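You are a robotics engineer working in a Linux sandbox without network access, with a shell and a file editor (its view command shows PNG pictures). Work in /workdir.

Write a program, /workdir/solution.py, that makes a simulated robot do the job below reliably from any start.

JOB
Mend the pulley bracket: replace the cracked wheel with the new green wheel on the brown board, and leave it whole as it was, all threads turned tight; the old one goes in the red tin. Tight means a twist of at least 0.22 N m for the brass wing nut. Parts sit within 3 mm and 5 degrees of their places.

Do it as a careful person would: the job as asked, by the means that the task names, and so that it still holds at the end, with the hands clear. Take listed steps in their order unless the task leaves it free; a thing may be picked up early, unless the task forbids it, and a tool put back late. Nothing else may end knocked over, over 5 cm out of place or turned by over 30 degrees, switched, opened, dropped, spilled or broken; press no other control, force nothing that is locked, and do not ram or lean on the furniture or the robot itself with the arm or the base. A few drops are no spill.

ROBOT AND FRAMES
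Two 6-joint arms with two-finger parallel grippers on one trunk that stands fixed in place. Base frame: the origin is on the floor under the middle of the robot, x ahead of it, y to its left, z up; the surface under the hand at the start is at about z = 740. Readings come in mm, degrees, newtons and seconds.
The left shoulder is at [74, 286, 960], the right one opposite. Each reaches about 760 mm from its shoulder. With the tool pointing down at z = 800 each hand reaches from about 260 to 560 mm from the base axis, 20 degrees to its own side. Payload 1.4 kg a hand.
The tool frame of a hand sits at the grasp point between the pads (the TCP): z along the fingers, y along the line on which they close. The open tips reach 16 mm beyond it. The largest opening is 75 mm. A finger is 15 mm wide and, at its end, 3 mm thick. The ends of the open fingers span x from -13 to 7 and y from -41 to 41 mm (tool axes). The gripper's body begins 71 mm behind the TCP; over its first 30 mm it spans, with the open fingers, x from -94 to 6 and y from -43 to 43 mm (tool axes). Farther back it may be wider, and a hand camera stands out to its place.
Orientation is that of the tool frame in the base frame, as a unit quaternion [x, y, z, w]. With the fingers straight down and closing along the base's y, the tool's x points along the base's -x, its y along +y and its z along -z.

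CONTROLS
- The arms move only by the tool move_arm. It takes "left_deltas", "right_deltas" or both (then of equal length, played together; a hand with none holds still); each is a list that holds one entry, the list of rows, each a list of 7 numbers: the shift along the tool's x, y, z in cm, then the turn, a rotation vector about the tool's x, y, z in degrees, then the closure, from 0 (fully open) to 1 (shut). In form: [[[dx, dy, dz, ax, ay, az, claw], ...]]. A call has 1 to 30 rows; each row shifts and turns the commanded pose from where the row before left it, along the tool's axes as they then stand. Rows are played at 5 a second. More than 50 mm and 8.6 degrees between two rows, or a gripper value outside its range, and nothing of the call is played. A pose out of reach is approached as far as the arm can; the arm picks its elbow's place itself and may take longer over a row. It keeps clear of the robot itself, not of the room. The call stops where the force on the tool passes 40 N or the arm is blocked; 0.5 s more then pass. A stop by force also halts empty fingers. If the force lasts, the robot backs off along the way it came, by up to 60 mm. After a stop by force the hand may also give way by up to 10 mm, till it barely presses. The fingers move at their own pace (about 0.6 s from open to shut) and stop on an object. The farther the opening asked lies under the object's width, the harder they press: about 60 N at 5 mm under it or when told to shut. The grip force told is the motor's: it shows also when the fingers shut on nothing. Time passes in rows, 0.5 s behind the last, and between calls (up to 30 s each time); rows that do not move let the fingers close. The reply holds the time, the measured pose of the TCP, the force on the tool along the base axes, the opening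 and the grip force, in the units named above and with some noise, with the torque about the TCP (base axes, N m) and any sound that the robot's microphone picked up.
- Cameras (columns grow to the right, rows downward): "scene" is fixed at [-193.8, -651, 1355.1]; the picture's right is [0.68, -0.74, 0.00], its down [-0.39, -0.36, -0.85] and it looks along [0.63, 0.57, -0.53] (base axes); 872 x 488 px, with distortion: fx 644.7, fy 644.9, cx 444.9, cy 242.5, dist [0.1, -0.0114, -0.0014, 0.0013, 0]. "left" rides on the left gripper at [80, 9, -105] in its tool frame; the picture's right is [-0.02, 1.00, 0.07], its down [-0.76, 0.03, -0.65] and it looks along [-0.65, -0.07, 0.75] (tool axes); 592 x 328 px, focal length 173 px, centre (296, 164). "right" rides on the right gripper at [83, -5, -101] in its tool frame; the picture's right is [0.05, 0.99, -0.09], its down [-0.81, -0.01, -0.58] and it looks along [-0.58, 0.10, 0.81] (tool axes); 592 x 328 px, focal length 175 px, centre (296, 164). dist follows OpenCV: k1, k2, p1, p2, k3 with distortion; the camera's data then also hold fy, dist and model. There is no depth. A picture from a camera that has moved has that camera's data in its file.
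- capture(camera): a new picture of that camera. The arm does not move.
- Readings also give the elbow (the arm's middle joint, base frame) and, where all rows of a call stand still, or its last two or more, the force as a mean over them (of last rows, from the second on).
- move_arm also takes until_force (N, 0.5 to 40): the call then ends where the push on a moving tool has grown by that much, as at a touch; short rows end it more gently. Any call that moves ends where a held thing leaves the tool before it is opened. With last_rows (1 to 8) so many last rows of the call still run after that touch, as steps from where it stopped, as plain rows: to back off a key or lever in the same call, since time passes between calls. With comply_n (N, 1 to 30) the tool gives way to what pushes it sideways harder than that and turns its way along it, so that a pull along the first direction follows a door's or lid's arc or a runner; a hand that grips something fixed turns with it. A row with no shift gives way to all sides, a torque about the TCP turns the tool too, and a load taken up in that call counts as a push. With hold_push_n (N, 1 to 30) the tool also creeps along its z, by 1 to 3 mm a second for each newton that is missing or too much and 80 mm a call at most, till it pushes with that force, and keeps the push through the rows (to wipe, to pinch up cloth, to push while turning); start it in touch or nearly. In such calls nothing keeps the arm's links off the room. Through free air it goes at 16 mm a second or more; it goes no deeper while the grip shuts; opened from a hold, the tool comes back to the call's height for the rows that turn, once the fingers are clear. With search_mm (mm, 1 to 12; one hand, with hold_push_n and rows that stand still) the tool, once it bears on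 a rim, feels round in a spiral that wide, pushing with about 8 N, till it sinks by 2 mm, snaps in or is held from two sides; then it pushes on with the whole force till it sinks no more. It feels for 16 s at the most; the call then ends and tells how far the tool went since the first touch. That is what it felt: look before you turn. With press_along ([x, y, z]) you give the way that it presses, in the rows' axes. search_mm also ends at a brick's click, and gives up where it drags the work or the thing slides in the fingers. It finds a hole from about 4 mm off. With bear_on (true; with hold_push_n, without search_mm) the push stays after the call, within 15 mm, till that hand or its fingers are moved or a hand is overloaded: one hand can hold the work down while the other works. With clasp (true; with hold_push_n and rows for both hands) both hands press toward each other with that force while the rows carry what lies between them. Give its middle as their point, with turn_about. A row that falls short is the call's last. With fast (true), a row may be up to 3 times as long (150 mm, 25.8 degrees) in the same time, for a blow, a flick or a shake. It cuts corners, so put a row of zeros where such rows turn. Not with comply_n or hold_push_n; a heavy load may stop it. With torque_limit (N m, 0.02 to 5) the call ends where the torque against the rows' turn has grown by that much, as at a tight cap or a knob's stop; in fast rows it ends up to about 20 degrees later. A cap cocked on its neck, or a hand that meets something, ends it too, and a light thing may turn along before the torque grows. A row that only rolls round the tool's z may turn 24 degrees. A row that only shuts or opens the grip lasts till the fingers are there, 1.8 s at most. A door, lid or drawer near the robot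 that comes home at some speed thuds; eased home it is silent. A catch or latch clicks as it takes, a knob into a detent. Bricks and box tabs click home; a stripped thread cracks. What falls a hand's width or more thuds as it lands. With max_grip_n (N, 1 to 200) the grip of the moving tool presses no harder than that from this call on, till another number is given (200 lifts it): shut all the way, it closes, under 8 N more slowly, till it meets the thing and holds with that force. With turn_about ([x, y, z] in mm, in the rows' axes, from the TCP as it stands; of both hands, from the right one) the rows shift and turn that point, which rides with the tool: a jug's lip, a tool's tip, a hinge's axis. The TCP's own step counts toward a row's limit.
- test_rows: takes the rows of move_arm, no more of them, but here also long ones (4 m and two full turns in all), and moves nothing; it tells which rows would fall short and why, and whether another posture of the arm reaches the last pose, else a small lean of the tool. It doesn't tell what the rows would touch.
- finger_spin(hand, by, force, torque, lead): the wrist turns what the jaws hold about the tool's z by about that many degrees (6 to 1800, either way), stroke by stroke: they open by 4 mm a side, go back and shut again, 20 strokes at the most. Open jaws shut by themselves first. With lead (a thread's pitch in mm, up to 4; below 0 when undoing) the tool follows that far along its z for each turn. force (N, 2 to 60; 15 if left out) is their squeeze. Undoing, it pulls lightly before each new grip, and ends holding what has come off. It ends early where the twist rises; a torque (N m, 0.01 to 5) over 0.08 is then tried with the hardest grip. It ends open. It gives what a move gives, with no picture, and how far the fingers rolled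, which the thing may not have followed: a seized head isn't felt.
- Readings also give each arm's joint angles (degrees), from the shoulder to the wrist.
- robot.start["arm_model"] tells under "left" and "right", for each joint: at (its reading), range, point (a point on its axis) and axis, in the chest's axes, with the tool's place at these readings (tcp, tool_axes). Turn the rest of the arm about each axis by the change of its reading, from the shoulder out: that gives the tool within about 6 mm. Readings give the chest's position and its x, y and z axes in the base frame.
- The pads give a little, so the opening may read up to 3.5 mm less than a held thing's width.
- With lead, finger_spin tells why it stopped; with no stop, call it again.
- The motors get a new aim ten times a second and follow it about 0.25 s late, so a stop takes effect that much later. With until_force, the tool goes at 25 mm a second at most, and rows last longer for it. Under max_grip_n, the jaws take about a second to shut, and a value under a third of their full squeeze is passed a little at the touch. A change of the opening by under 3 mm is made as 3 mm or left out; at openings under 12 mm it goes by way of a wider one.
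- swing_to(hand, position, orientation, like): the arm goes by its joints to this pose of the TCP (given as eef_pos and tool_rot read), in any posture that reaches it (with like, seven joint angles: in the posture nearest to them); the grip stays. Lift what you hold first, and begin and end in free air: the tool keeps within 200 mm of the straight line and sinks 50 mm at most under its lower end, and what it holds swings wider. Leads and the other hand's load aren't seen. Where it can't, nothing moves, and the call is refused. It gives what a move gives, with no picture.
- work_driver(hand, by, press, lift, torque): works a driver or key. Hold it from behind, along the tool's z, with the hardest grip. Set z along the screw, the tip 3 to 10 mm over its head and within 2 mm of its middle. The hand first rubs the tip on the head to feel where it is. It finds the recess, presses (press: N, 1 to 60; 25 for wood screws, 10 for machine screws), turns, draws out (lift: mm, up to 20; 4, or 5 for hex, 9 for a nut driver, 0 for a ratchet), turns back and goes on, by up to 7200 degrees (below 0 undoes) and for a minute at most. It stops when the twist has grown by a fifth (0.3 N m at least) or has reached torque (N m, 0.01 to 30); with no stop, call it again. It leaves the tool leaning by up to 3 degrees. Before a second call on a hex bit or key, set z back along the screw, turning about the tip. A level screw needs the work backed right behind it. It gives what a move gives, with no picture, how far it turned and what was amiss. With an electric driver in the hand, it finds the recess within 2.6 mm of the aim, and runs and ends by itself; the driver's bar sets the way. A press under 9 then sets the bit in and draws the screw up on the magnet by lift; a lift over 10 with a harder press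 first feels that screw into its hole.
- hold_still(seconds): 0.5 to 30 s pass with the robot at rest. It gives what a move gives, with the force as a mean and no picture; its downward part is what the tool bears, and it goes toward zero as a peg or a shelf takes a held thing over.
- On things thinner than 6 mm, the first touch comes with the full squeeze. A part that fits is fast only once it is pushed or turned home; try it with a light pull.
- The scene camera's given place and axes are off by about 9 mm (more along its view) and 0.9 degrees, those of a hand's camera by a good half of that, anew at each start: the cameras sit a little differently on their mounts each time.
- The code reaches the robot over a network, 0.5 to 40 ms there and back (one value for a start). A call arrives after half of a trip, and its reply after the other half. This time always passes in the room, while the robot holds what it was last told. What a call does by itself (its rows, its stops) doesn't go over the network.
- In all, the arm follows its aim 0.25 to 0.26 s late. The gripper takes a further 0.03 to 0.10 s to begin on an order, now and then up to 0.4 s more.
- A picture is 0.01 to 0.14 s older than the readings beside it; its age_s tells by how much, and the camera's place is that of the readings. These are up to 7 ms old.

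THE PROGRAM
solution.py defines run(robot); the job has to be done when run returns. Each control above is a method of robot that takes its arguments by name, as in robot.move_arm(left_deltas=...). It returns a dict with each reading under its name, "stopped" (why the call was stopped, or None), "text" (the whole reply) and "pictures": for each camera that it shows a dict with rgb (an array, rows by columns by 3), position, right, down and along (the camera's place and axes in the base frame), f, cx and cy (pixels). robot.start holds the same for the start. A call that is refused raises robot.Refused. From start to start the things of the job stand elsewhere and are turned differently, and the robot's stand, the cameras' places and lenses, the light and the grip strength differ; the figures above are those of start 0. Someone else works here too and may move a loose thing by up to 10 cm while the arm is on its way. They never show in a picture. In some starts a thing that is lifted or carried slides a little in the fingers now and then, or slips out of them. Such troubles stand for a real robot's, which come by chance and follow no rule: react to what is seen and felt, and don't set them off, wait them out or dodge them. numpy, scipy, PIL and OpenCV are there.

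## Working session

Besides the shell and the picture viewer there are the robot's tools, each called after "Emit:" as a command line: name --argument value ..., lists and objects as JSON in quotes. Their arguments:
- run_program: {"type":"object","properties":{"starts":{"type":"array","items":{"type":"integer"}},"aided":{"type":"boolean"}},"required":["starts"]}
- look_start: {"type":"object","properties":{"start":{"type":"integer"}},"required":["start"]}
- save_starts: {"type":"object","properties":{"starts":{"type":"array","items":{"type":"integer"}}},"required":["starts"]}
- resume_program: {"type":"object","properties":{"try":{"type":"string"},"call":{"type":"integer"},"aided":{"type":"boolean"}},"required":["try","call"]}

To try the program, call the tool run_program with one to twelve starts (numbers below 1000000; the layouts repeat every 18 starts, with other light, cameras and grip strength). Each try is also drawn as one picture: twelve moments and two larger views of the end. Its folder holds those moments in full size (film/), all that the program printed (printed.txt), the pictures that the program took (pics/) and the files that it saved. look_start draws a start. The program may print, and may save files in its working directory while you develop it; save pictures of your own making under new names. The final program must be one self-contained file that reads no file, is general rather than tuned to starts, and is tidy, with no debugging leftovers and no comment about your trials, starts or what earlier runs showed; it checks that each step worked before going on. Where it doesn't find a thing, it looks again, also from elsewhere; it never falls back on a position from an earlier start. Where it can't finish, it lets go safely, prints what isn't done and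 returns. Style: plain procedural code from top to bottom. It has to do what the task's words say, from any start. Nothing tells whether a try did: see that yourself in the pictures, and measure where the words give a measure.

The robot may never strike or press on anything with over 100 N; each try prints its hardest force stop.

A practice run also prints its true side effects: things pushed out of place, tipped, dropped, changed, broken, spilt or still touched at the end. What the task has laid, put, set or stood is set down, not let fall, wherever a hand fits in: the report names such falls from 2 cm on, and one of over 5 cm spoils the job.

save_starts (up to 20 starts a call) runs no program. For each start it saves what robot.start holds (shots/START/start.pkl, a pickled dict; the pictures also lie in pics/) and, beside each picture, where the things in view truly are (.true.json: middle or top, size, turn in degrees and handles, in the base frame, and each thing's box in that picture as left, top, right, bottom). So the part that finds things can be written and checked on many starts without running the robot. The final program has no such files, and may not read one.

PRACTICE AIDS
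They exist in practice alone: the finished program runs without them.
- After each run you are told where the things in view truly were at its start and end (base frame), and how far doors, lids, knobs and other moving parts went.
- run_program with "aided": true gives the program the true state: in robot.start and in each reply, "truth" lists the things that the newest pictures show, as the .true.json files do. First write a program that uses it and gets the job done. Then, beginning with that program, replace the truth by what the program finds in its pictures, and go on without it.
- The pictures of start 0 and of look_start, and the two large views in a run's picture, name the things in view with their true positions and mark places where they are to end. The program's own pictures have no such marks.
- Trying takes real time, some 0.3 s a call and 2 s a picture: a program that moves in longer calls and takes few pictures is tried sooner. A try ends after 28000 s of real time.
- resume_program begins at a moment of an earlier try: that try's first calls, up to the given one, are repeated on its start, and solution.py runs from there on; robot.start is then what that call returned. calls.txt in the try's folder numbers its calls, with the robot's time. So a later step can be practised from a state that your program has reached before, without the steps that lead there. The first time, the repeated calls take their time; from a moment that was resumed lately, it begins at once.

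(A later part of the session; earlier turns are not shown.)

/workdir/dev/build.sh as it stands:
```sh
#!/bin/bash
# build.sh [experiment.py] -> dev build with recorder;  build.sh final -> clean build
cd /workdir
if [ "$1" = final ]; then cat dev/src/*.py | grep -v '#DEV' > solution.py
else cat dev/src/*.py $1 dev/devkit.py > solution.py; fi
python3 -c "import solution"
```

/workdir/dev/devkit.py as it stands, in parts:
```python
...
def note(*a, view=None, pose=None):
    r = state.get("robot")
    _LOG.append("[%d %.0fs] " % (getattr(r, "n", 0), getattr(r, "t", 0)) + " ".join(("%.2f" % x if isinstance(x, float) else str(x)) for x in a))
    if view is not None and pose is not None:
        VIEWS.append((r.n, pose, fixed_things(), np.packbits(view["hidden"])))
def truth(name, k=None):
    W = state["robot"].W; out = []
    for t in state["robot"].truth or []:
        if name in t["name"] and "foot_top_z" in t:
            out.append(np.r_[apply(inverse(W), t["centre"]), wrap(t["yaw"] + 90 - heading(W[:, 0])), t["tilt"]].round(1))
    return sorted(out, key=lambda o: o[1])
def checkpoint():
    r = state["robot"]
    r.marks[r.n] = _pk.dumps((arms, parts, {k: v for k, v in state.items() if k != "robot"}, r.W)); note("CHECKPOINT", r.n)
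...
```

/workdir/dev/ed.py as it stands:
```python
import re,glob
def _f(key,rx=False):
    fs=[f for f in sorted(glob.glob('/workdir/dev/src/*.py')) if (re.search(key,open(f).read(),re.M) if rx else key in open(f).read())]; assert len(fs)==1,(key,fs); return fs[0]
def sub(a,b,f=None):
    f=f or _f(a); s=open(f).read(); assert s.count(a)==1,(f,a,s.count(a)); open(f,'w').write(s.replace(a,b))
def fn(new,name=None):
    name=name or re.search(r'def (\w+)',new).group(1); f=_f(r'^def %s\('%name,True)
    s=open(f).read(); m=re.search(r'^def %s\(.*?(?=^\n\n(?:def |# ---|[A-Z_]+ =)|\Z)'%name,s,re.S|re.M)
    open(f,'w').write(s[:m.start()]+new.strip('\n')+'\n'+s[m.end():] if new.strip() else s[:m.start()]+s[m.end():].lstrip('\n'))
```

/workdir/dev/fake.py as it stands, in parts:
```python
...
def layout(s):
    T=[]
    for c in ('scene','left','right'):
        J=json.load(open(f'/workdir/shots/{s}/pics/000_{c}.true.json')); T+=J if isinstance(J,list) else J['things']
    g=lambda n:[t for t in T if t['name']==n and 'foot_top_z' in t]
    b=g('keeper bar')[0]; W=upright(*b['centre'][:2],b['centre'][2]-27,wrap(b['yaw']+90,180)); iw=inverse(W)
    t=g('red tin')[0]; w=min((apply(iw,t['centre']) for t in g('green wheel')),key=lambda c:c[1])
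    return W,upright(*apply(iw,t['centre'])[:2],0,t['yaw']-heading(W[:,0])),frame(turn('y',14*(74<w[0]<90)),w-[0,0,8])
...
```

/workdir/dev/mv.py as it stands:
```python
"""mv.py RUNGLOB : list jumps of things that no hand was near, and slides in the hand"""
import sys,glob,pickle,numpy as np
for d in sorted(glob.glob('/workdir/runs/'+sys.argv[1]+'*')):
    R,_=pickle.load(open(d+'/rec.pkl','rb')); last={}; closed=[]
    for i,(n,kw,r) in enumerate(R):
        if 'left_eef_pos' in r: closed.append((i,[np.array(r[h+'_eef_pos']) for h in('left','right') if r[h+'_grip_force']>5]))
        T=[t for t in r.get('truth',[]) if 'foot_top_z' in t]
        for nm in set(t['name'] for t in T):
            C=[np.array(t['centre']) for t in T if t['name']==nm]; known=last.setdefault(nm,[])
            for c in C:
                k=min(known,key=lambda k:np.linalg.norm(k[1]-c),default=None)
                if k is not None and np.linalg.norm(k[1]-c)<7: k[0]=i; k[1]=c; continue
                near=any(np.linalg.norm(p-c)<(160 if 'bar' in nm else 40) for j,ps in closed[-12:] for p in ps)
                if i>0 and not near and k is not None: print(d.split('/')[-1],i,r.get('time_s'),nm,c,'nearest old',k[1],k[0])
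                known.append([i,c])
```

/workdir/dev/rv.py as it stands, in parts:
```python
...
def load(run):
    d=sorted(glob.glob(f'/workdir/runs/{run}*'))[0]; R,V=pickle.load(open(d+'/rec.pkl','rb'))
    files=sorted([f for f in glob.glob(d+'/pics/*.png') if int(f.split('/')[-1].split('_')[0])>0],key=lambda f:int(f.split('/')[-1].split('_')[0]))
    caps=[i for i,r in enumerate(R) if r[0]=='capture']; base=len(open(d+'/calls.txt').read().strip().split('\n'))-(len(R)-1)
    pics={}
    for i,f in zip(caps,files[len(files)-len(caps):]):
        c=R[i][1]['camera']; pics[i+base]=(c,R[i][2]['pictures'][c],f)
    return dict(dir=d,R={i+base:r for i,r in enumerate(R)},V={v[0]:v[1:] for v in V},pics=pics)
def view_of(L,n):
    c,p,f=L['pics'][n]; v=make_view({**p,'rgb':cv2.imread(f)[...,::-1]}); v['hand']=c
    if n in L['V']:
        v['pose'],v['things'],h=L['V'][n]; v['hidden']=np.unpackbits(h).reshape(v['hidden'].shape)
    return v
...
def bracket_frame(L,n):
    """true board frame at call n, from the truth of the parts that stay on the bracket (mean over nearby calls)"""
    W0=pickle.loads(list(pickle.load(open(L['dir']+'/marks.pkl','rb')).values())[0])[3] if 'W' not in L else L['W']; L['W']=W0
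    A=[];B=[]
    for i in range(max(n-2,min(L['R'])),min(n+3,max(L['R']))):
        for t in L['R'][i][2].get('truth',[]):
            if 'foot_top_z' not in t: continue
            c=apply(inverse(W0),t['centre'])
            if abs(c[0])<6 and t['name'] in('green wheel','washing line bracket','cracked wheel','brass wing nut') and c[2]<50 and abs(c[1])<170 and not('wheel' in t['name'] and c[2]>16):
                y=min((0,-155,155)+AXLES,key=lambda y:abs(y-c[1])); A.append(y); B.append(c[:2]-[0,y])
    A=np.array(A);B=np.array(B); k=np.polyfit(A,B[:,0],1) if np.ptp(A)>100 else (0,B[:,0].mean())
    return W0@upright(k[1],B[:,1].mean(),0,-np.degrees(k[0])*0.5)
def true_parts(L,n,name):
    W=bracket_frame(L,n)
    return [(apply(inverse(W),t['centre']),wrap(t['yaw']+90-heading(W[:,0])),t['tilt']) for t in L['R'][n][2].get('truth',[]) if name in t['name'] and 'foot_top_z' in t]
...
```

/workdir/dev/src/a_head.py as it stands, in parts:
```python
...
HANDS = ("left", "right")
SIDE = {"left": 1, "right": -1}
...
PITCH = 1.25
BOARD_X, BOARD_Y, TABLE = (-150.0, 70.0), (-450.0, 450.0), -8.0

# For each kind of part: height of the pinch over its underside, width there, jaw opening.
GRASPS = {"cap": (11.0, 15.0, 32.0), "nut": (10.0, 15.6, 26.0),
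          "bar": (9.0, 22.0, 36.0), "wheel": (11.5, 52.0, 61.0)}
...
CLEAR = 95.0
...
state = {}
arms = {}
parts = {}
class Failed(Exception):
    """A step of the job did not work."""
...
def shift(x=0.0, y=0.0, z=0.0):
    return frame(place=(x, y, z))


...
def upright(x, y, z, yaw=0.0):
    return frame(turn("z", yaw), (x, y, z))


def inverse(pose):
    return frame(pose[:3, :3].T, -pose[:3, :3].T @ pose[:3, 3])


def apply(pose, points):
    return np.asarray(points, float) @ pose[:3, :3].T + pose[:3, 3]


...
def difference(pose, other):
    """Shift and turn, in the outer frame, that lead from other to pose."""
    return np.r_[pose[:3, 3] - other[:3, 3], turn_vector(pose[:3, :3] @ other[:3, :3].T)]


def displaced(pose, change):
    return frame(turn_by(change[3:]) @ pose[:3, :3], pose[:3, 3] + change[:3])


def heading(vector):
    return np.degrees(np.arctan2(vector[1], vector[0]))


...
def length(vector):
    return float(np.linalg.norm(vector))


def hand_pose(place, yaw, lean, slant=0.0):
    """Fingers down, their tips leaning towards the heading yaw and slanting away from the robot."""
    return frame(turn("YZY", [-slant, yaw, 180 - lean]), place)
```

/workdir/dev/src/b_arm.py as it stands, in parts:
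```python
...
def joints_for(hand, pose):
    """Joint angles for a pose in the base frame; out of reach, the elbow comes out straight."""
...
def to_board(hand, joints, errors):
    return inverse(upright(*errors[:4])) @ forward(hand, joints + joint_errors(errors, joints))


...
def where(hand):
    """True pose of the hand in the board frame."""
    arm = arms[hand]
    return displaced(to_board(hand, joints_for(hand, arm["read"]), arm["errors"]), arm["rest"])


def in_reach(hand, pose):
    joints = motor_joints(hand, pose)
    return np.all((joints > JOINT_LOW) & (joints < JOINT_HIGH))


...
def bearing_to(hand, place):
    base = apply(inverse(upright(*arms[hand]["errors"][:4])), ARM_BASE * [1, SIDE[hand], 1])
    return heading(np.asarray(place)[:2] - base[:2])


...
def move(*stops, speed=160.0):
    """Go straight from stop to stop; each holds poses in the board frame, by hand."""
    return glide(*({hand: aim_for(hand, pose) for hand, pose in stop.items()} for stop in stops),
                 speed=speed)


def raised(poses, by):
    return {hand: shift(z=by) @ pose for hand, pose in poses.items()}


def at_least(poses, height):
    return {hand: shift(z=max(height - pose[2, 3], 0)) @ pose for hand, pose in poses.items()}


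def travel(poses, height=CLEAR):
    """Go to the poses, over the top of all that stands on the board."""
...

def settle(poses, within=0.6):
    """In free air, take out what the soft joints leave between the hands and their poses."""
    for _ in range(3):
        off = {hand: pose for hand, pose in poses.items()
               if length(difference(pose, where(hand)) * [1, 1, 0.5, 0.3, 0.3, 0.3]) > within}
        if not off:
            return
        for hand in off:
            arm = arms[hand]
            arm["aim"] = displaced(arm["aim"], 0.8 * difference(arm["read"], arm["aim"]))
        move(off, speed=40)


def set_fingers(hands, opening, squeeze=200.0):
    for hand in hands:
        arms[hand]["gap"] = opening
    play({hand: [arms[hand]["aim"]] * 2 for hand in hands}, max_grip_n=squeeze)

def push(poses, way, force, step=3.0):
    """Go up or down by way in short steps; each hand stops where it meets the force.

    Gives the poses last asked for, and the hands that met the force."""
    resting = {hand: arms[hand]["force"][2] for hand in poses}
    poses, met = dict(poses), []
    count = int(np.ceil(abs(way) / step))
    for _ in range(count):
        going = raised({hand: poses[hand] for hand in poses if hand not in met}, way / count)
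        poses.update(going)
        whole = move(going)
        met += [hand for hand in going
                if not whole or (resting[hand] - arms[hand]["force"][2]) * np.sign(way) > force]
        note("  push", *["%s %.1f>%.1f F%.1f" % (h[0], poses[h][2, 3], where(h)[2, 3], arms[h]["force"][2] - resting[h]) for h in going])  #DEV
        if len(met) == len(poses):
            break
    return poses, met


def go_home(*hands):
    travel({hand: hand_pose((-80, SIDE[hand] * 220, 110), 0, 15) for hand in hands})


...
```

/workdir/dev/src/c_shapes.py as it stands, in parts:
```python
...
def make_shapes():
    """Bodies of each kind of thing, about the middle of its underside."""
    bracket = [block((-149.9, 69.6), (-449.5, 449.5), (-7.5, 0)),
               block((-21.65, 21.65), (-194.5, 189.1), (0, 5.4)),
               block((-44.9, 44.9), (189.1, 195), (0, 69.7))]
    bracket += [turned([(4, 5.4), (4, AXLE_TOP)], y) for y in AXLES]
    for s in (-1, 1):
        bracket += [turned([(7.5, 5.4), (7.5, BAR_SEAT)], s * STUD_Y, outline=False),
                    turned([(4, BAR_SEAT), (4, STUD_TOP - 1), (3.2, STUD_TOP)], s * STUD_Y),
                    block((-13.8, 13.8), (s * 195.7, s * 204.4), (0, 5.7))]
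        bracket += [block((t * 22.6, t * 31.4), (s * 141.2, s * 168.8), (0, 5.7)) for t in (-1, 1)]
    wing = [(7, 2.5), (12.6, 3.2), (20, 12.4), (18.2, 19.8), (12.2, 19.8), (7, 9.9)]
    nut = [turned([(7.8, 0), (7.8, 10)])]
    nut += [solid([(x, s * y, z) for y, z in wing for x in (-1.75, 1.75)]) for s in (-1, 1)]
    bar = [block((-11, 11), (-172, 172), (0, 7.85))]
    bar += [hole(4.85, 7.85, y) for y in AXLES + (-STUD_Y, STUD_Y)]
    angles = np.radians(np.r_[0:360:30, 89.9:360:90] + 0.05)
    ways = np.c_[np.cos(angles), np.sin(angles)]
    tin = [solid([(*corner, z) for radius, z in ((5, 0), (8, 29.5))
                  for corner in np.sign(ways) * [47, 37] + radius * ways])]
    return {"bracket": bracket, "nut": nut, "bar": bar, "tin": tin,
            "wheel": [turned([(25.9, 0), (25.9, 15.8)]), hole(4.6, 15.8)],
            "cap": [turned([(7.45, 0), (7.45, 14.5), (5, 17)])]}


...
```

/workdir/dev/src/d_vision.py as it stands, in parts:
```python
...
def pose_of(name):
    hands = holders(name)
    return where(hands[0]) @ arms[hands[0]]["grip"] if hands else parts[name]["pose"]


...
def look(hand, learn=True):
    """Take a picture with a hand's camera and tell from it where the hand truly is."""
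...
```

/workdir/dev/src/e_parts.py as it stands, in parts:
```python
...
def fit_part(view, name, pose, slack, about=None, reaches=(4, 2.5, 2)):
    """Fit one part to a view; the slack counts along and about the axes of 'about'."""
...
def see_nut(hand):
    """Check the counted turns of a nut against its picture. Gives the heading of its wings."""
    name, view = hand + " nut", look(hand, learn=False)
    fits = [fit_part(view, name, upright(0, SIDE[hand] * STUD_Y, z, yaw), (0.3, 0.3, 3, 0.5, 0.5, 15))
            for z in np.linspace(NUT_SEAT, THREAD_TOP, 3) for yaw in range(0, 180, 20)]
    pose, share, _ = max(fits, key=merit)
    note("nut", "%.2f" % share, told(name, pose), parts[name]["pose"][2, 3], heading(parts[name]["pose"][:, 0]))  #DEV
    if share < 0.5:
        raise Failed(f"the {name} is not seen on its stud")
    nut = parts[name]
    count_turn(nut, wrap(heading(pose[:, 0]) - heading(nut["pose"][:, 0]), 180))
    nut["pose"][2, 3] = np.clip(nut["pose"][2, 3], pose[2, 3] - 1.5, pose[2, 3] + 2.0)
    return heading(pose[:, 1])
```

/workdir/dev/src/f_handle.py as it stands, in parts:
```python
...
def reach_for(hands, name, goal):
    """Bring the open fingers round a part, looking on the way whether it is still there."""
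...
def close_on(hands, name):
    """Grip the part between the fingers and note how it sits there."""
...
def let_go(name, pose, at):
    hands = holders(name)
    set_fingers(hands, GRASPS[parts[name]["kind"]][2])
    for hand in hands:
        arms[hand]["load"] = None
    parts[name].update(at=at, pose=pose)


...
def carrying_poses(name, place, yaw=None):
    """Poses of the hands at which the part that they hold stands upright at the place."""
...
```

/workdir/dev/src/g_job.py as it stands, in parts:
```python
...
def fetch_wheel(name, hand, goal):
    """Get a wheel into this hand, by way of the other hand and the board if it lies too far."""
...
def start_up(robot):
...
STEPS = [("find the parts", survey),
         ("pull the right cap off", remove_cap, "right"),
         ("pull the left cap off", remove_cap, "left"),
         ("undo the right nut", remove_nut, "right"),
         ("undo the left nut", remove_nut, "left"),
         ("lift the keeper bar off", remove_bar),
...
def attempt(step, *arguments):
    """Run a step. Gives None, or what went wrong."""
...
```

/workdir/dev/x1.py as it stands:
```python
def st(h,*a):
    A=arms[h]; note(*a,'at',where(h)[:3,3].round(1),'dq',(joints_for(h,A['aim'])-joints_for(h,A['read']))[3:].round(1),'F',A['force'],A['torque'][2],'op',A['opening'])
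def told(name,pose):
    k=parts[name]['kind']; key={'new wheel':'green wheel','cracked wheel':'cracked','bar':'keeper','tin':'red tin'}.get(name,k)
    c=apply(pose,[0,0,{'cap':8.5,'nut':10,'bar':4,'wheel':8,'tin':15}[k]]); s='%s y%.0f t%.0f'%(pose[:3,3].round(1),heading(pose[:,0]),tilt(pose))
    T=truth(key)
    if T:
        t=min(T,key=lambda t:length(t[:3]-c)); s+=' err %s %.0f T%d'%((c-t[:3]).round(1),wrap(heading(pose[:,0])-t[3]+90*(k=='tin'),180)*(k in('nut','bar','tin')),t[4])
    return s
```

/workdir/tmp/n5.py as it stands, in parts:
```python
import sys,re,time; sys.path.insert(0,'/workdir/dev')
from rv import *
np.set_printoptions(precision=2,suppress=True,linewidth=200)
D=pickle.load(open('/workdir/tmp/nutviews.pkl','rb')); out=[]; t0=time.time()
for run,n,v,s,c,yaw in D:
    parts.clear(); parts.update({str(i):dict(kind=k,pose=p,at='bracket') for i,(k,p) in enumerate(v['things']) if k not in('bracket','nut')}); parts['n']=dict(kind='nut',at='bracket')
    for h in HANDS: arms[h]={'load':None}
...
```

```bash
cd /workdir
cat dev/x1.py > dev/x2.py && cat >> dev/x2.py <<'E'
_row_to=row_to
def row_to(hand,aim):
    d=state.get('drop')
    if d and hand in d['hands']:
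        p=to_board(hand,joints_for(hand,aim),arms[hand]['errors'])[:3,3]
        if length(p[:2]-d['from'][hand][:2])>d['at']: arms[hand]['gap']=d['gap']
    return _row_to(hand,aim)
def lay(name,place,yaw=None):
    poses=carrying_poses(name,place,yaw); hands=list(poses); rng=state['rng']
    D=length((poses[hands[0]]-where(hands[0]))[:2,3]); f=rng.uniform(0.02,0.98)
    state['drop']={'hands':hands if rng.random()<.5 else hands[:1],'from':{h:where(h)[:3,3] for h in hands},'at':f*D,'gap':GRASPS[parts[name]['kind']][1]+5}
    try: travel(at_least(poses,CLEAR))
    except Failed as e: note('cut',e)
    note('DROP',name,f,state['drop']['hands'],truth({'new wheel':'green wheel','cracked wheel':'cracked','bar':'keeper'}.get(name,parts[name]['kind'])))
    state['drop']=None
    for h in hands: look(h)
    let_go(name,pose_of(name),'lost')
def run(robot):
    start_up(robot); state['rng']=np.random.default_rng(int(robot.start['pictures']['scene']['rgb'].sum()))
    for title,*step in STEPS[:6]:
        note('=====',title)
        if attempt(*step): return
    go_home(*HANDS)
    b=truth('keeper')
    if b and b[0][0]<-50:
        fetch_wheel('cracked wheel','left',parts['tin']['pose'][:3,3]); lay('cracked wheel',parts['tin']['pose'][:3,3]); go_home('left')
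    reach_for(['right'],'new wheel',(0,-33)); close_on(['right'],'new wheel'); lay('new wheel',(0,-33,30)); go_home('right')
    checkpoint()
    for hand in HANDS:
        for x,y in [(-70,310),(-70,190),(-70,60),(-150,60),(-150,190),(-150,310),(10,310),(10,190),(10,60)]:
            pose=hand_pose((x,SIDE[hand]*y,125),0,12)
            if in_reach(hand,pose): travel({hand:pose}); look(hand); note('STATION',hand,x,y)
        go_home(hand)
E
dev/build.sh dev/x2.py && dev/fk 3 && dev/fl 3 | grep 'DROP\|Error\|STATION' | head
```

```text
KeyError: 'scene'
KeyError: 'scene'Traceback (most recent call last):
  File "/workdir/dev/fake.py", line 126, in <module>
    print(n,'t %.0f'%F.t,[l for l in L if '] =====' in l][-1],'thread',[int(t) for t in F.thread.values()],'caps',list(F.stuck.values()),*['\n   '+l[:150] for l in L if '!!' in l])
                         ~~~~~~~~~~~~~~~~~~~~~~~~~~~~~~~~^^^^
IndexError: list index out of range
```

```bash
cd /workdir && sed -i "s/int(robot.start\['pictures'\]\['scene'\]\['rgb'\].sum())/int(abs(np.prod(robot.start['left_eef_pos'])))/" dev/x2.py && python3 - <<'E'
import sys; sys.path.insert(0,'/workdir/dev')
from ed import *
sub("for yaw in range(0, 180, 20)]","for yaw in range(0, 180, 6)]")
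E
dev/build.sh dev/x2.py && dev/fk 3 && dev/fl 3 | grep 'DROP\|Error\|STATION' | head
```

```text
3 t 280 [122 211s] ===== lift the keeper bar off thread [2160, 2160] caps [False, False]
[35 34s] DROP right cap 0.68 ['right'] [([-69.8, -178.1, 92.2, 13.4, 0]), ([0., 155., 64., 0., 0])]
[57 55s] DROP left cap 0.50 ['left'] [([-69.8, -178.1, 92.2, 13.4, 0]), ([-42, 168.9, 92.3, -4.7, 0.1])]
[88 131s] DROP right nut 0.97 ['right'] [([-114.4, -135.6, 94.8, 121.4, 0.1]), ([0, 155, 41.5, 0, 0])]
[120 210s] DROP left nut 0.46 ['left'] [([-114.4, -135.6, 94.8, 121.4, 0.1]), ([-41.9, 148, 94.8, -104.8, 0.1])]
[136 221s] DROP bar 0.49 ['left'] [([-66, 0.1, 89.8, 0, 0.1])]
[148 234s] DROP cracked wheel 0.61 ['left'] [([-26, 177.2, 91.5, 24.4, 0.2])]
[158 244s] DROP new wheel 0.04 ['right'] [([-112.8, -297.1, 91.4, 0.1, 0]), ([-0., -99., 14., 0., 0]), ([0., 33., 14., 0., 0]), ([0., 99., 14., 0., 0])]
[163 249s] STATION left -70 310
[165 251s] STATION left -70 190
[167 252s] STATION left -70 60
```

Emit:
run_program --starts '[38,39,40,41,43,44,46,47]' --aided true

```text
start 38: the program ran to its end; ended at 341 s after 229 calls; force stops 0; side effects: none; picture: runs/018_start38/film.png
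truly, at the start (base frame, mm): green wheel middle [538.0, 77.0, 756.0], turned -92.0 degrees; green wheel middle [536.0, 11.0, 756.0], turned -92.0 degrees; green wheel middle [477.0, -321.0, 750.0], turned 142.0 degrees; green wheel middle [532.0, -121.0, 756.0], turned -92.0 degrees; keeper bar middle [535.0, -22.0, 769.0], turned -92.0 degrees; brass wing nut middle [539.0, 133.0, 783.0], turned -92.0 degrees; thread cap middle [539.0, 133.0, 806.0], turned -92.0 degrees; brass wing nut middle [531.0, -177.0, 783.0], turned -92.0 degrees; thread cap middle [531.0, -177.0, 806.0], turned -92.0 degrees; cracked wheel middle [534.0, -55.0, 756.0], turned -92.0 degrees; red tin top [515.0, 335.0, 746.0], turned 32.0 degrees; hall door lever middle [295.0, -774.0, 1014.0], turned to -0.0 degrees (shut 0.0, open 40.0); washing line bracket middle [535.0, -22.0, 777.0], turned -92.0 degrees; brown board middle [495.0, -21.0, 741.0], turned -92.0 degrees; red tin middle [515.0, 335.0, 757.0], turned 32.0 degrees; hall door middle [6.0, -767.0, 993.0], turned to 0.0 degrees (shut 0.0, open 100.0)
truly, at the end (base frame, mm): green wheel middle [537.0, 77.0, 756.0], turned -92.0 degrees; green wheel middle [535.0, 11.0, 756.0], turned -92.0 degrees; green wheel middle [515.0, -164.0, 778.0], turned 162.0 degrees; green wheel middle [532.0, -120.0, 756.0], turned -92.0 degrees; keeper bar middle [473.0, -11.0, 749.0], turned -83.0 degrees; brass wing nut middle [469.0, 145.0, 750.0], turned 59.0 degrees; thread cap middle [468.0, 221.0, 750.0], turned 98.0 degrees; brass wing nut middle [430.0, -152.0, 749.0], turned 79.0 degrees; thread cap middle [491.0, -192.0, 750.0], turned -92.0 degrees; cracked wheel middle [529.0, 49.0, 772.0], turned -87.0 degrees; red tin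 top [515.0, 335.0, 746.0], turned 32.0 degrees; red tin middle [515.0, 335.0, 757.0], turned 32.0 degrees; washing line bracket middle [534.0, -22.0, 777.0], turned -92.0 degrees; brown board middle [495.0, -21.0, 741.0], turned -92.0 degrees; pulley bracket leaflet middle [732.0, 28.0, 866.0], turned -92.0 degrees
truly, parts that move: hall door lever turns from 0 (shut) to 40 (open) degrees: -0 at the start, -0 to -0 on the way, -0 at the end; hall door turns from 0 (shut) to 100 (open) degrees: 0 at the start, 0 to 0 on the way, 0 at the end

start 39: the program ran to its end; ended at 322 s after 206 calls; force stops 0; side effects: none; picture: runs/018_start39/film.png
truly, at the start (base frame, mm): green wheel middle [508.0, 112.0, 754.0], turned -92.0 degrees; green wheel middle [506.0, 46.0, 754.0], turned -92.0 degrees; green wheel middle [382.0, -280.0, 748.0], turned 59.0 degrees; green wheel middle [502.0, -86.0, 754.0], turned -92.0 degrees; keeper bar middle [505.0, 13.0, 767.0], turned -92.0 degrees; brass wing nut middle [510.0, 168.0, 781.0], turned -92.0 degrees; thread cap middle [510.0, 168.0, 804.0], turned -92.0 degrees; brass wing nut middle [500.0, -142.0, 781.0], turned -92.0 degrees; thread cap middle [500.0, -142.0, 804.0], turned -92.0 degrees; cracked wheel middle [504.0, -20.0, 754.0], turned -92.0 degrees; red tin top [470.0, 347.0, 744.0], turned 0.0 degrees; red tin middle [470.0, 347.0, 755.0], turned 0.0 degrees; hall door middle [-26.0, -730.0, 991.0], turned to 0.0 degrees (shut 0.0, open 100.0)
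truly, at the end (base frame, mm): green wheel middle [508.0, 112.0, 754.0], turned -91.0 degrees; green wheel middle [505.0, 46.0, 754.0], turned -92.0 degrees; green wheel middle [441.0, -115.0, 758.0], turned 64.0 degrees; green wheel middle [502.0, -86.0, 754.0], turned -93.0 degrees; keeper bar middle [484.0, 11.0, 767.0], turned -84.0 degrees; brass wing nut middle [399.0, 188.0, 747.0], turned 8.0 degrees; thread cap middle [435.0, 195.0, 748.0], turned -100.0 degrees; brass wing nut middle [450.0, -136.0, 750.0], turned 42.0 degrees; thread cap middle [381.0, -179.0, 748.0], turned -69.0 degrees; cracked wheel middle [503.0, -20.0, 754.0], turned -92.0 degrees; red tin top [469.0, 347.0, 744.0], turned 0.0 degrees; red tin middle [469.0, 347.0, 755.0], turned 0.0 degrees; washing line bracket middle [504.0, 13.0, 775.0], turned -92.0 degrees; brown board middle [465.0, 14.0, 739.0], turned -92.0 degrees; pulley bracket leaflet middle [710.0, 22.0, 864.0], turned -92.0 degrees
truly, parts that move: hall door turns from 0 (shut) to 100 (open) degrees: 0 at the start, 0 to 0 on the way, 0 at the end

start 40: the program ran to its end; ended at 332 s after 218 calls; force stops 0; side effects: none; picture: runs/018_start40/film.png
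truly, at the start (base frame, mm): green wheel middle [536.0, 59.0, 770.0], turned -90.0 degrees; green wheel middle [536.0, -7.0, 770.0], turned -90.0 degrees; green wheel middle [473.0, -303.0, 764.0], turned -73.0 degrees; green wheel middle [536.0, -139.0, 770.0], turned -90.0 degrees; keeper bar middle [536.0, -40.0, 783.0], turned -90.0 degrees; brass wing nut middle [536.0, 115.0, 797.0], turned -90.0 degrees; thread cap middle [536.0, 115.0, 820.0], turned -90.0 degrees; brass wing nut middle [537.0, -195.0, 797.0], turned -90.0 degrees; thread cap middle [537.0, -195.0, 820.0], turned -90.0 degrees; cracked wheel middle [536.0, -73.0, 770.0], turned -90.0 degrees; red tin top [502.0, 317.0, 760.0], turned -158.0 degrees; washing line bracket middle [536.0, -40.0, 791.0], turned -90.0 degrees; hall door lever middle [319.0, -799.0, 1028.0], turned to -0.0 degrees (shut 0.0, open 40.0); brown board middle [496.0, -40.0, 755.0], turned -90.0 degrees; red tin middle [502.0, 317.0, 771.0], turned -158.0 degrees; hall door middle [31.0, -800.0, 1007.0], turned to 0.0 degrees (shut 0.0, open 100.0)
truly, at the end (base frame, mm): green wheel middle [535.0, 59.0, 770.0], turned -90.0 degrees; green wheel middle [535.0, -7.0, 770.0], turned -90.0 degrees; green wheel middle [494.0, -230.0, 770.0], turned -65.0 degrees; green wheel middle [536.0, -139.0, 770.0], turned -90.0 degrees; keeper bar middle [479.0, -45.0, 760.0], turned -93.0 degrees; brass wing nut middle [455.0, 102.0, 766.0], turned 161.0 degrees; thread cap middle [461.0, 40.0, 763.0], turned -43.0 degrees; brass wing nut middle [449.0, -180.0, 766.0], turned -79.0 degrees; thread cap middle [432.0, -226.0, 764.0], turned -80.0 degrees; cracked wheel middle [472.0, 131.0, 771.0], turned 151.0 degrees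; red tin top [502.0, 318.0, 760.0], turned -158.0 degrees; red tin middle [502.0, 318.0, 771.0], turned -158.0 degrees; washing line bracket middle [535.0, -40.0, 791.0], turned -90.0 degrees; brown board middle [496.0, -40.0, 755.0], turned -90.0 degrees; pulley bracket leaflet middle [740.0, -60.0, 880.0], turned -92.0 degrees
truly, parts that move: hall door lever turns from 0 (shut) to 40 (open) degrees: -0 at the start, -0 to -0 on the way, -0 at the end; hall door turns from 0 (shut) to 100 (open) degrees: 0 at the start, 0 to 0 on the way, 0 at the end

start 41: the program ran to its end; ended at 348 s after 213 calls; force stops 0; side effects: none; picture: runs/018_start41/film.png
truly, at the start (base frame, mm): green wheel middle [510.0, 110.0, 766.0], turned -84.0 degrees; green wheel middle [517.0, 45.0, 766.0], turned -84.0 degrees; green wheel middle [525.0, -279.0, 760.0], turned -47.0 degrees; green wheel middle [530.0, -87.0, 766.0], turned -84.0 degrees; keeper bar middle [520.0, 12.0, 780.0], turned -84.0 degrees; brass wing nut middle [505.0, 166.0, 794.0], turned -84.0 degrees; thread cap middle [505.0, 166.0, 816.0], turned -84.0 degrees; brass wing nut middle [536.0, -142.0, 794.0], turned -84.0 degrees; thread cap middle [536.0, -142.0, 816.0], turned -84.0 degrees; cracked wheel middle [524.0, -21.0, 766.0], turned -84.0 degrees; red tin top [451.0, 342.0, 756.0], turned -95.0 degrees; red tin middle [451.0, 342.0, 767.0], turned -95.0 degrees; hall door middle [90.0, -794.0, 1003.0], turned to 0.0 degrees (shut 0.0, open 100.0)
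truly, at the end (base frame, mm): green wheel middle [511.0, 110.0, 766.0], turned -84.0 degrees; green wheel middle [517.0, 45.0, 766.0], turned -84.0 degrees; green wheel middle [503.0, -69.0, 778.0], turned -35.0 degrees; green wheel middle [530.0, -87.0, 766.0], turned -84.0 degrees; keeper bar middle [472.0, 1.0, 760.0], turned -90.0 degrees; brass wing nut middle [423.0, 169.0, 762.0], turned -165.0 degrees; thread cap middle [437.0, 186.0, 761.0], turned -96.0 degrees; brass wing nut middle [372.0, -155.0, 758.0], turned -153.0 degrees; thread cap middle [439.0, -170.0, 760.0], turned -123.0 degrees; cracked wheel middle [523.0, -20.0, 766.0], turned -85.0 degrees; red tin middle [450.0, 342.0, 767.0], turned -95.0 degrees; washing line bracket middle [520.0, 12.0, 787.0], turned -84.0 degrees; brown board middle [480.0, 8.0, 751.0], turned -84.0 degrees; pulley bracket leaflet middle [731.0, -17.0, 877.0], turned -78.0 degrees
truly, parts that move: hall door turns from 0 (shut) to 100 (open) degrees: 0 at the start, 0 to 0 on the way, 0 at the end

start 43: the program ran to its end; ended at 39 s after 36 calls; force stops 0; side effects: pulley keeper is still touched; picture: runs/018_start43/film.png
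truly, at the start (base frame, mm): green wheel middle [469.0, 52.0, 760.0], turned -92.0 degrees; green wheel middle [466.0, -14.0, 760.0], turned -92.0 degrees; green wheel middle [494.0, -427.0, 754.0], turned -2.0 degrees; green wheel middle [461.0, -146.0, 760.0], turned -92.0 degrees; keeper bar middle [465.0, -47.0, 773.0], turned -92.0 degrees; brass wing nut middle [471.0, 108.0, 787.0], turned -92.0 degrees; thread cap middle [471.0, 108.0, 810.0], turned -92.0 degrees; brass wing nut middle [459.0, -202.0, 787.0], turned -92.0 degrees; thread cap middle [459.0, -202.0, 810.0], turned -92.0 degrees; cracked wheel middle [463.0, -80.0, 760.0], turned -92.0 degrees; red tin top [460.0, 314.0, 750.0], turned 90.0 degrees; washing line bracket middle [465.0, -47.0, 781.0], turned -92.0 degrees; brown board middle [425.0, -45.0, 745.0], turned -92.0 degrees; red tin middle [460.0, 314.0, 761.0], turned 90.0 degrees; hall door middle [-72.0, -786.0, 997.0], turned to 0.0 degrees (shut 0.0, open 100.0)
truly, at the end (base frame, mm): green wheel middle [468.0, 52.0, 760.0], turned -92.0 degrees; green wheel middle [466.0, -13.0, 760.0], turned -92.0 degrees; green wheel middle [494.0, -426.0, 754.0], turned -2.0 degrees; green wheel middle [461.0, -145.0, 760.0], turned -92.0 degrees; keeper bar middle [464.0, -46.0, 773.0], turned -92.0 degrees; brass wing nut middle [458.0, -201.0, 787.0], turned -92.0 degrees; thread cap middle [458.0, -201.0, 810.0], turned -92.0 degrees; cracked wheel middle [463.0, -79.0, 760.0], turned -92.0 degrees; red tin top [459.0, 314.0, 750.0], turned 90.0 degrees; brown board middle [425.0, -45.0, 745.0], turned -92.0 degrees; washing line bracket middle [464.0, -46.0, 781.0], turned -92.0 degrees; pulley bracket leaflet middle [669.0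, 8.0, 870.0], turned -94.0 degrees; red tin middle [459.0, 314.0, 761.0], turned 90.0 degrees
truly, parts that move: hall door turns from 0 (shut) to 100 (open) degrees: 0 at the start, 0 to 0 on the way, 0 at the end

start 44: the program ran to its end; ended at 327 s after 207 calls; force stops 0; side effects: none; picture: runs/018_start44/film.png
truly, at the start (base frame, mm): green wheel middle [455.0, 168.0, 768.0], turned -87.0 degrees; green wheel middle [458.0, 102.0, 768.0], turned -87.0 degrees; green wheel middle [479.0, -275.0, 762.0], turned 173.0 degrees; green wheel middle [464.0, -30.0, 768.0], turned -87.0 degrees; keeper bar middle [460.0, 69.0, 781.0], turned -87.0 degrees; brass wing nut middle [453.0, 224.0, 795.0], turned -87.0 degrees; thread cap middle [453.0, 224.0, 818.0], turned -87.0 degrees; brass wing nut middle [467.0, -86.0, 795.0], turned -87.0 degrees; thread cap middle [467.0, -86.0, 818.0], turned -87.0 degrees; cracked wheel middle [461.0, 36.0, 768.0], turned -87.0 degrees; red tin top [398.0, 396.0, 758.0], turned 101.0 degrees; hall door lever middle [274.0, -699.0, 1026.0], turned to -0.0 degrees (shut 0.0, open 40.0); washing line bracket middle [460.0, 69.0, 789.0], turned -87.0 degrees; brown board middle [420.0, 67.0, 753.0], turned -87.0 degrees; red tin middle [398.0, 396.0, 769.0], turned 101.0 degrees; hall door middle [-14.0, -712.0, 1005.0], turned to 0.0 degrees (shut 0.0, open 100.0)
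truly, at the end (base frame, mm): green wheel middle [454.0, 168.0, 768.0], turned -87.0 degrees; green wheel middle [457.0, 102.0, 768.0], turned -87.0 degrees; green wheel middle [471.0, -141.0, 767.0], turned -170.0 degrees; green wheel middle [463.0, -30.0, 768.0], turned -88.0 degrees; keeper bar middle [460.0, 70.0, 781.0], turned -87.0 degrees; brass wing nut middle [361.0, 218.0, 764.0], turned -2.0 degrees; thread cap middle [304.0, 257.0, 761.0], turned 116.0 degrees; brass wing nut middle [421.0, -49.0, 761.0], turned 90.0 degrees; thread cap middle [351.0, -200.0, 762.0], turned 19.0 degrees; cracked wheel middle [460.0, 36.0, 768.0], turned -87.0 degrees; red tin top [397.0, 396.0, 758.0], turned 101.0 degrees; red tin middle [397.0, 396.0, 769.0], turned 101.0 degrees; washing line bracket middle [459.0, 69.0, 789.0], turned -87.0 degrees; brown board middle [419.0, 67.0, 753.0], turned -87.0 degrees; pulley bracket leaflet middle [665.0, 93.0, 878.0], turned -93.0 degrees
truly, parts that move: hall door lever turns from 0 (shut) to 40 (open) degrees: -0 at the start, -0 to -0 on the way, -0 at the end; hall door turns from 0 (shut) to 100 (open) degrees: 0 at the start, 0 to 0 on the way, 0 at the end

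start 46: the program ran to its end; ended at 316 s after 208 calls; force stops 0; side effects: none; picture: runs/018_start46/film.png
truly, at the start (base frame, mm): green wheel middle [451.0, 174.0, 757.0], turned -76.0 degrees; green wheel middle [468.0, 110.0, 757.0], turned -76.0 degrees; green wheel middle [547.0, -268.0, 751.0], turned -103.0 degrees; green wheel middle [500.0, -18.0, 757.0], turned -76.0 degrees; keeper bar middle [476.0, 78.0, 771.0], turned -76.0 degrees; brass wing nut middle [438.0, 228.0, 785.0], turned -76.0 degrees; thread cap middle [438.0, 228.0, 808.0], turned -76.0 degrees; brass wing nut middle [514.0, -72.0, 785.0], turned -76.0 degrees; thread cap middle [514.0, -72.0, 808.0], turned -76.0 degrees; cracked wheel middle [484.0, 46.0, 757.0], turned -76.0 degrees; red tin top [353.0, 405.0, 747.0], turned -35.0 degrees; washing line bracket middle [476.0, 78.0, 778.0], turned -76.0 degrees; red tin middle [353.0, 405.0, 758.0], turned -35.0 degrees; brown board middle [437.0, 68.0, 742.0], turned -76.0 degrees; hall door middle [170.0, -783.0, 994.0], turned to 0.0 degrees (shut 0.0, open 100.0); pulley bracket leaflet middle [667.0, 101.0, 868.0], turned -78.0 degrees
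truly, at the end (base frame, mm): green wheel middle [451.0, 174.0, 757.0], turned -76.0 degrees; green wheel middle [467.0, 110.0, 757.0], turned -76.0 degrees; green wheel middle [562.0, 1.0, 751.0], turned 156.0 degrees; green wheel middle [500.0, -18.0, 757.0], turned -77.0 degrees; keeper bar middle [436.0, 71.0, 751.0], turned -75.0 degrees; brass wing nut middle [376.0, 183.0, 750.0], turned 148.0 degrees; brass wing nut middle [432.0, -79.0, 753.0], turned 37.0 degrees; thread cap middle [445.0, -101.0, 752.0], turned -67.0 degrees; cracked wheel middle [483.0, 46.0, 757.0], turned -76.0 degrees; red tin top [353.0, 405.0, 747.0], turned -35.0 degrees; red tin middle [353.0, 405.0, 758.0], turned -35.0 degrees; washing line bracket middle [475.0, 78.0, 778.0], turned -76.0 degrees; brown board middle [437.0, 68.0, 742.0], turned -76.0 degrees; pulley bracket leaflet middle [667.0, 101.0, 868.0], turned -78.0 degrees
truly, parts that move: hall door turns from 0 (shut) to 100 (open) degrees: 0 at the start, 0 to 0 on the way, 0 at the end

start 47: the program ran to its end; ended at 314 s after 207 calls; force stops 0; side effects: none; picture: runs/018_start47/film.png
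truly, at the start (base frame, mm): green wheel middle [484.0, 6.0, 769.0], turned -103.0 degrees; green wheel middle [470.0, -58.0, 769.0], turned -103.0 degrees; green wheel middle [321.0, -408.0, 763.0], turned 89.0 degrees; green wheel middle [441.0, -187.0, 769.0], turned -103.0 degrees; keeper bar middle [462.0, -91.0, 783.0], turned -103.0 degrees; brass wing nut middle [496.0, 61.0, 797.0], turned -103.0 degrees; thread cap middle [496.0, 61.0, 820.0], turned -103.0 degrees; brass wing nut middle [429.0, -242.0, 797.0], turned -103.0 degrees; thread cap middle [429.0, -242.0, 820.0], turned -103.0 degrees; cracked wheel middle [455.0, -123.0, 769.0], turned -103.0 degrees; red tin top [534.0, 236.0, 759.0], turned -115.0 degrees; brown board middle [423.0, -82.0, 754.0], turned -103.0 degrees; washing line bracket middle [462.0, -91.0, 790.0], turned -103.0 degrees; red tin middle [534.0, 236.0, 770.0], turned -115.0 degrees; pulley bracket leaflet middle [659.0, -100.0, 880.0], turned -101.0 degrees
truly, at the end (base frame, mm): green wheel middle [484.0, 6.0, 769.0], turned -102.0 degrees; green wheel middle [470.0, -58.0, 769.0], turned -103.0 degrees; green wheel middle [322.0, -408.0, 763.0], turned 89.0 degrees; green wheel middle [441.0, -187.0, 769.0], turned -103.0 degrees; keeper bar middle [446.0, -89.0, 788.0], turned -103.0 degrees; brass wing nut middle [456.0, 68.0, 768.0], turned -172.0 degrees; thread cap middle [430.0, 98.0, 764.0], turned -112.0 degrees; brass wing nut middle [381.0, -185.0, 765.0], turned 142.0 degrees; thread cap middle [326.0, -254.0, 764.0], turned -85.0 degrees; cracked wheel middle [455.0, -123.0, 769.0], turned -103.0 degrees; red tin top [534.0, 236.0, 759.0], turned -115.0 degrees; red tin middle [534.0, 236.0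, 770.0], turned -115.0 degrees; washing line bracket middle [462.0, -91.0, 790.0], turned -103.0 degrees; brown board middle [423.0, -82.0, 754.0], turned -103.0 degrees; pulley bracket leaflet middle [659.0, -100.0, 880.0], turned -101.0 degrees
```

```bash
cd /workdir && dev/lg 018_start43 170 | tail -9; cat > tmp/d1.py <<'E'
import sys; sys.path.insert(0,'/workdir/dev')
from rv import *
for s in (38,39,40,41,44,46,47):
    L=load('018_start%d'%s); n=max(L['R']); W=bracket_frame(L,20); seen={}
    for i in range(n-40,n+1):
        for t in L['R'][i][2].get('truth',[]):
            if 'foot_top_z' in t and t['name'].split()[-1] in('cap','nut','wheel','bar'):
                c=apply(inverse(W),t['centre'])
                if not('wheel' in t['name'] and abs(c[0])<3 and abs(c[2]-14)<2): seen[(t['name'].split()[-1],int(c[1]>0),t['name'][0])]=(c.round().astype(int).tolist(),t['tilt'])
    print(s,' '.join('%s%s t%d'%(k[0],str(v[0]).replace(' ',''),v[1]) for k,v in sorted(seen.items())))
E
python3 tmp/d1.py; grep -h '>>' runs/018*/log.txt | sed 's/^[^>]*>> //' | cut -c1-80 | sort | uniq -c
```

```text
[21 21s] look right 0.96 1266 [0.03 0.63 0 -0.11 -0.04 0.01]
[25 26s] look left 0.94 795 [-0.48 1.97 1.47 0.18 0.01 0.13]
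[27 28s] look left 0.92 855 [0.21 0.43 -0.1 0.06 -0.09 -0.03]
[28 28s] push l 40.5>40.6 F-0.7
[29 29s] push l 38.5>40.0 F3.7
[36 39s] >> stopped in row 4 (left hand): the arm was blocked (hand on something outside); the commanded pose is now the measured one
[36 39s] hold 42 at [3.4 -19.1 38] dq [0 0 0] F [0.9 -0.2 4.4] -0.02 op 0.00
[36 39s] !!TROUBLE the bracket is not held down
[36 39s] real 62.35 cpu 3.27
38 bar[-62,9,7] t1 cap[-39,-171,8] t0 cap[-73,241,8] t0 nut[-102,-133,7] t121 nut[-70,165,8] t87 wheel[-16,-142,36] t71 wheel[-8,71,30] t0
39 bar[-21,-3,27] t16 cap[-118,-196,8] t0 cap[-76,180,8] t0 nut[-50,-151,10] t0 nut[-112,172,7] t121 wheel[-60,-130,18] t27
40 bar[-57,-5,4] t0 cap[-105,-186,8] t0 cap[-75,80,7] t90 nut[-88,-140,10] t0 nut[-81,142,10] t0 wheel[-43,-190,14] t14 wheel[-64,171,15] t164
41 bar[-49,-6,8] t1 cap[-99,-173,8] t90 cap[-65,182,9] t0 nut[-164,-151,6] t165 nut[-81,166,10] t77 wheel[-25,-79,26] t43
44 bar[0,1,27] t0 cap[-121,-264,8] t180 cap[-147,195,7] t86 nut[-44,-116,7] t90 nut[-92,153,10] t180
46 bar[-40,3,8] t16 cap[-74,-166,9] t0 cap[-114,189,8] t88 nut[-81,-141,10] t0 nut[-71,126,7] t121 wheel[65,-96,8] t0
47 bar[-16,-2,33] t90 cap[-98,-189,9] t0 cap[-72,177,9] t0 nut[-59,-110,10] t0 nut[-41,153,13] t29 wheel[-68,-340,8] t0
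     14 heard: pop
      8 heard: thud
      1 stopped in row 4 (left hand): the arm was blocked (hand on something outside); t
      1 stopped in row 5 (right hand): the held thing left the tool; the commanded pose 
```

```bash
cd /workdir
python3 - <<'E'
import sys; sys.path.insert(0,'/workdir/dev')
from ed import *
sub("for radius, z in ((5, 0), (8, 29.5))","for radius, z in ((5, 0), (8, 28.8), (7, 30))")
sub("BOARD_X, BOARD_Y, TABLE = (-150.0, 70.0), (-450.0, 450.0), -8.0","BOARD_X, BOARD_Y, TABLE = (-150.0, 70.0), (-450.0, 450.0), -8.0\nTIN_INSIDE, TIN_FLOOR = (50.0, 40.0), 4.0")
fn('''
def settle(poses, within=0.6):
    """In free air, take out what the soft joints leave between the hands and their poses."""
    for _ in range(3):
        if any(where(hand)[2, 3] > pose[2, 3] + 4 and arms[hand]["force"][2] > 12
               for hand, pose in poses.items()):
            raise Failed("something lay under the fingers")
        off = {hand: pose for hand, pose in poses.items()
               if length(difference(pose, where(hand)) * [1, 1, 0.5, 0.3, 0.3, 0.3]) > within}
        if not off:
            return
        for hand in off:
            arm = arms[hand]
            arm["aim"] = displaced(arm["aim"], 0.8 * difference(arm["read"], arm["aim"]))
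        move(off, speed=40)
''')
fn('''
def push(poses, way, force, step=3.0):
    """Go up or down by way in short steps; each hand stops where it meets the force.

    Gives the poses last asked for, and the hands that met the force."""
    resting = {hand: arms[hand]["force"][2] for hand in poses}
    poses, met = dict(poses), []
    count = int(np.ceil(abs(way) / step))
    for _ in range(count):
        going = raised({hand: poses[hand] for hand in poses if hand not in met}, way / count)
        poses.update(going)
        whole = move(going)
        met += [hand for hand in going
                if not whole or (resting[hand] - arms[hand]["force"][2]) * np.sign(way) > force]
        note("  push", *["%s %.1f>%.1f F%.1f" % (h[0], poses[h][2, 3], where(h)[2, 3], arms[h]["force"][2] - resting[h]) for h in going])  #DEV
        if len(met) == len(poses) or np.ptp([pose[2, 3] for pose in poses.values()]) > 14:
            break
    return poses, met
''')
E
dev/build.sh dev/x1.py
cat > tmp/t4.py <<'E'
import sys; sys.path.insert(0,'/workdir/dev')
from rv import *
np.set_printoptions(precision=2,suppress=True,linewidth=200)
O=[]
for d in sorted(glob.glob('/workdir/runs/017_*')):
    run=d.split('/')[-1]; L=load(run)
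    if L['dir']!=d: continue
    for l in open(d+'/log.txt'):
        if '] see tin' not in l and '] spot tin' not in l: continue
        n=int(l[1:].split()[0]); v=view_of(L,n); T=true_parts(L,n,'red tin')
        if not T: continue
        c,yaw,_=T[0]
        parts.clear(); parts['tin']=dict(kind='tin',at='board',pose=upright(c[0],c[1],0,yaw-90),colour='red')
        w=true_parts(L,n,'cracked')
        if w and w[0][2]<5: parts['w']=dict(kind='wheel',at='board',pose=shift(*(w[0][0]-[0,0,8])))
        elif w: continue
        for h in HANDS: arms[h]={'load':None}
        p,sh,cnt=fit_part(v,'tin',parts['tin']['pose'],(3,3,.05,.1,.1,9))
        O.append(['see' in l,sh,cnt,*(p[:2,3]-c[:2])])
O=np.array(O); print(O[O[:,0]==1][:,1],O[O[:,0]==0][:,1],O[:,2].round(),np.abs(O[:,3:]).max(0))
E
python3 tmp/t4.py
```

```text
[0.9  0.79 0.8  0.8  0.84 0.8  0.69 0.79 0.76 0.78 0.7  0.73 0.8  0.88 0.82 0.72 0.82 0.88 0.77] [0.93 0.88 0.89 0.86 0.94 0.97 0.9  0.85 0.7  0.68 0.74 0.7  0.86] [123. 138. 140. 134. 156. 133. 134. 139. 133. 116. 134. 180. 130. 132. 134. 123. 149. 139. 140. 144. 163. 118. 146.  86. 121. 122. 123. 152.  96. 161. 121. 115.] [2.11 1.83]
```

```bash
cd /workdir && cat > tmp/r5.py <<'E'
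import sys; sys.path.insert(0,'/workdir/dev')
from fake import *
for s in (0,1,2,4,6,10,13,16,17):
    W,_,_=layout(s); out=''
    for h in HANDS:
        arms[h]={'errors':np.r_[W[:3,3],heading(W[:,0]),0,0,0,0,0,0.7],'rest':np.zeros(6)}
        for y in (135,255):
            p=np.array([-120,SIDE[h]*y,10.]); b=bearing_to(h,p); out+=' | %s%d'%(h[0],y)
            for dy in (-90,0,90):
                ok=[l for l in range(-40,51,5) if all(in_reach(h,hand_pose(p+[0,0,z],b+dy,l)) for z in (0,85))]
                out+=' %s'%(('%d..%d'%(min(ok),max(ok))) if ok else '-')
    print(s,out)
E
python3 tmp/r5.py
```

```text
0  | l135 -40..50 0..50 -40..50 | l255 -40..50 -15..50 -40..50 | r135 -40..45 -30..50 -40..45 | r255 -40..45 -30..50 -40..45
1  | l135 -40..50 0..50 -40..50 | l255 -40..50 -10..50 -40..50 | r135 -40..45 -30..50 -40..45 | r255 -40..45 -30..50 -40..45
2  | l135 -40..50 -10..50 -40..50 | l255 -40..50 -15..50 -40..50 | r135 -40..50 -15..50 -40..50 | r255 -40..50 -20..50 -40..50
4  | l135 -40..50 -10..50 -40..50 | l255 -40..50 -15..50 -40..50 | r135 -40..50 -15..50 -40..50 | r255 -40..50 -20..50 -40..50
6  | l135 -40..40 -40..40 -40..40 | l255 -40..40 -40..35 -40..40 | r135 -40..50 -5..50 -40..50 | r255 -40..50 -15..50 -40..50
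10  | l135 -40..45 -30..50 -40..45 | l255 -40..40 -40..40 -40..40 | r135 -40..50 -10..50 -40..50 | r255 -40..50 -15..50 -40..50
13  | l135 -40..50 -10..50 -40..50 | l255 -40..50 -15..50 -40..50 | r135 -40..50 -25..50 -40..50 | r255 -40..45 -35..45 -40..45
16  | l135 -40..50 -5..50 -40..50 | l255 -40..50 -20..50 -40..50 | r135 -40..50 -25..50 -40..50 | r255 -40..50 -20..50 -40..50
17  | l135 -40..50 -20..50 -40..50 | l255 -40..45 -30..50 -40..45 | r135 -40..50 -15..50 -40..50 | r255 -40..50 -20..50 -40..50
```

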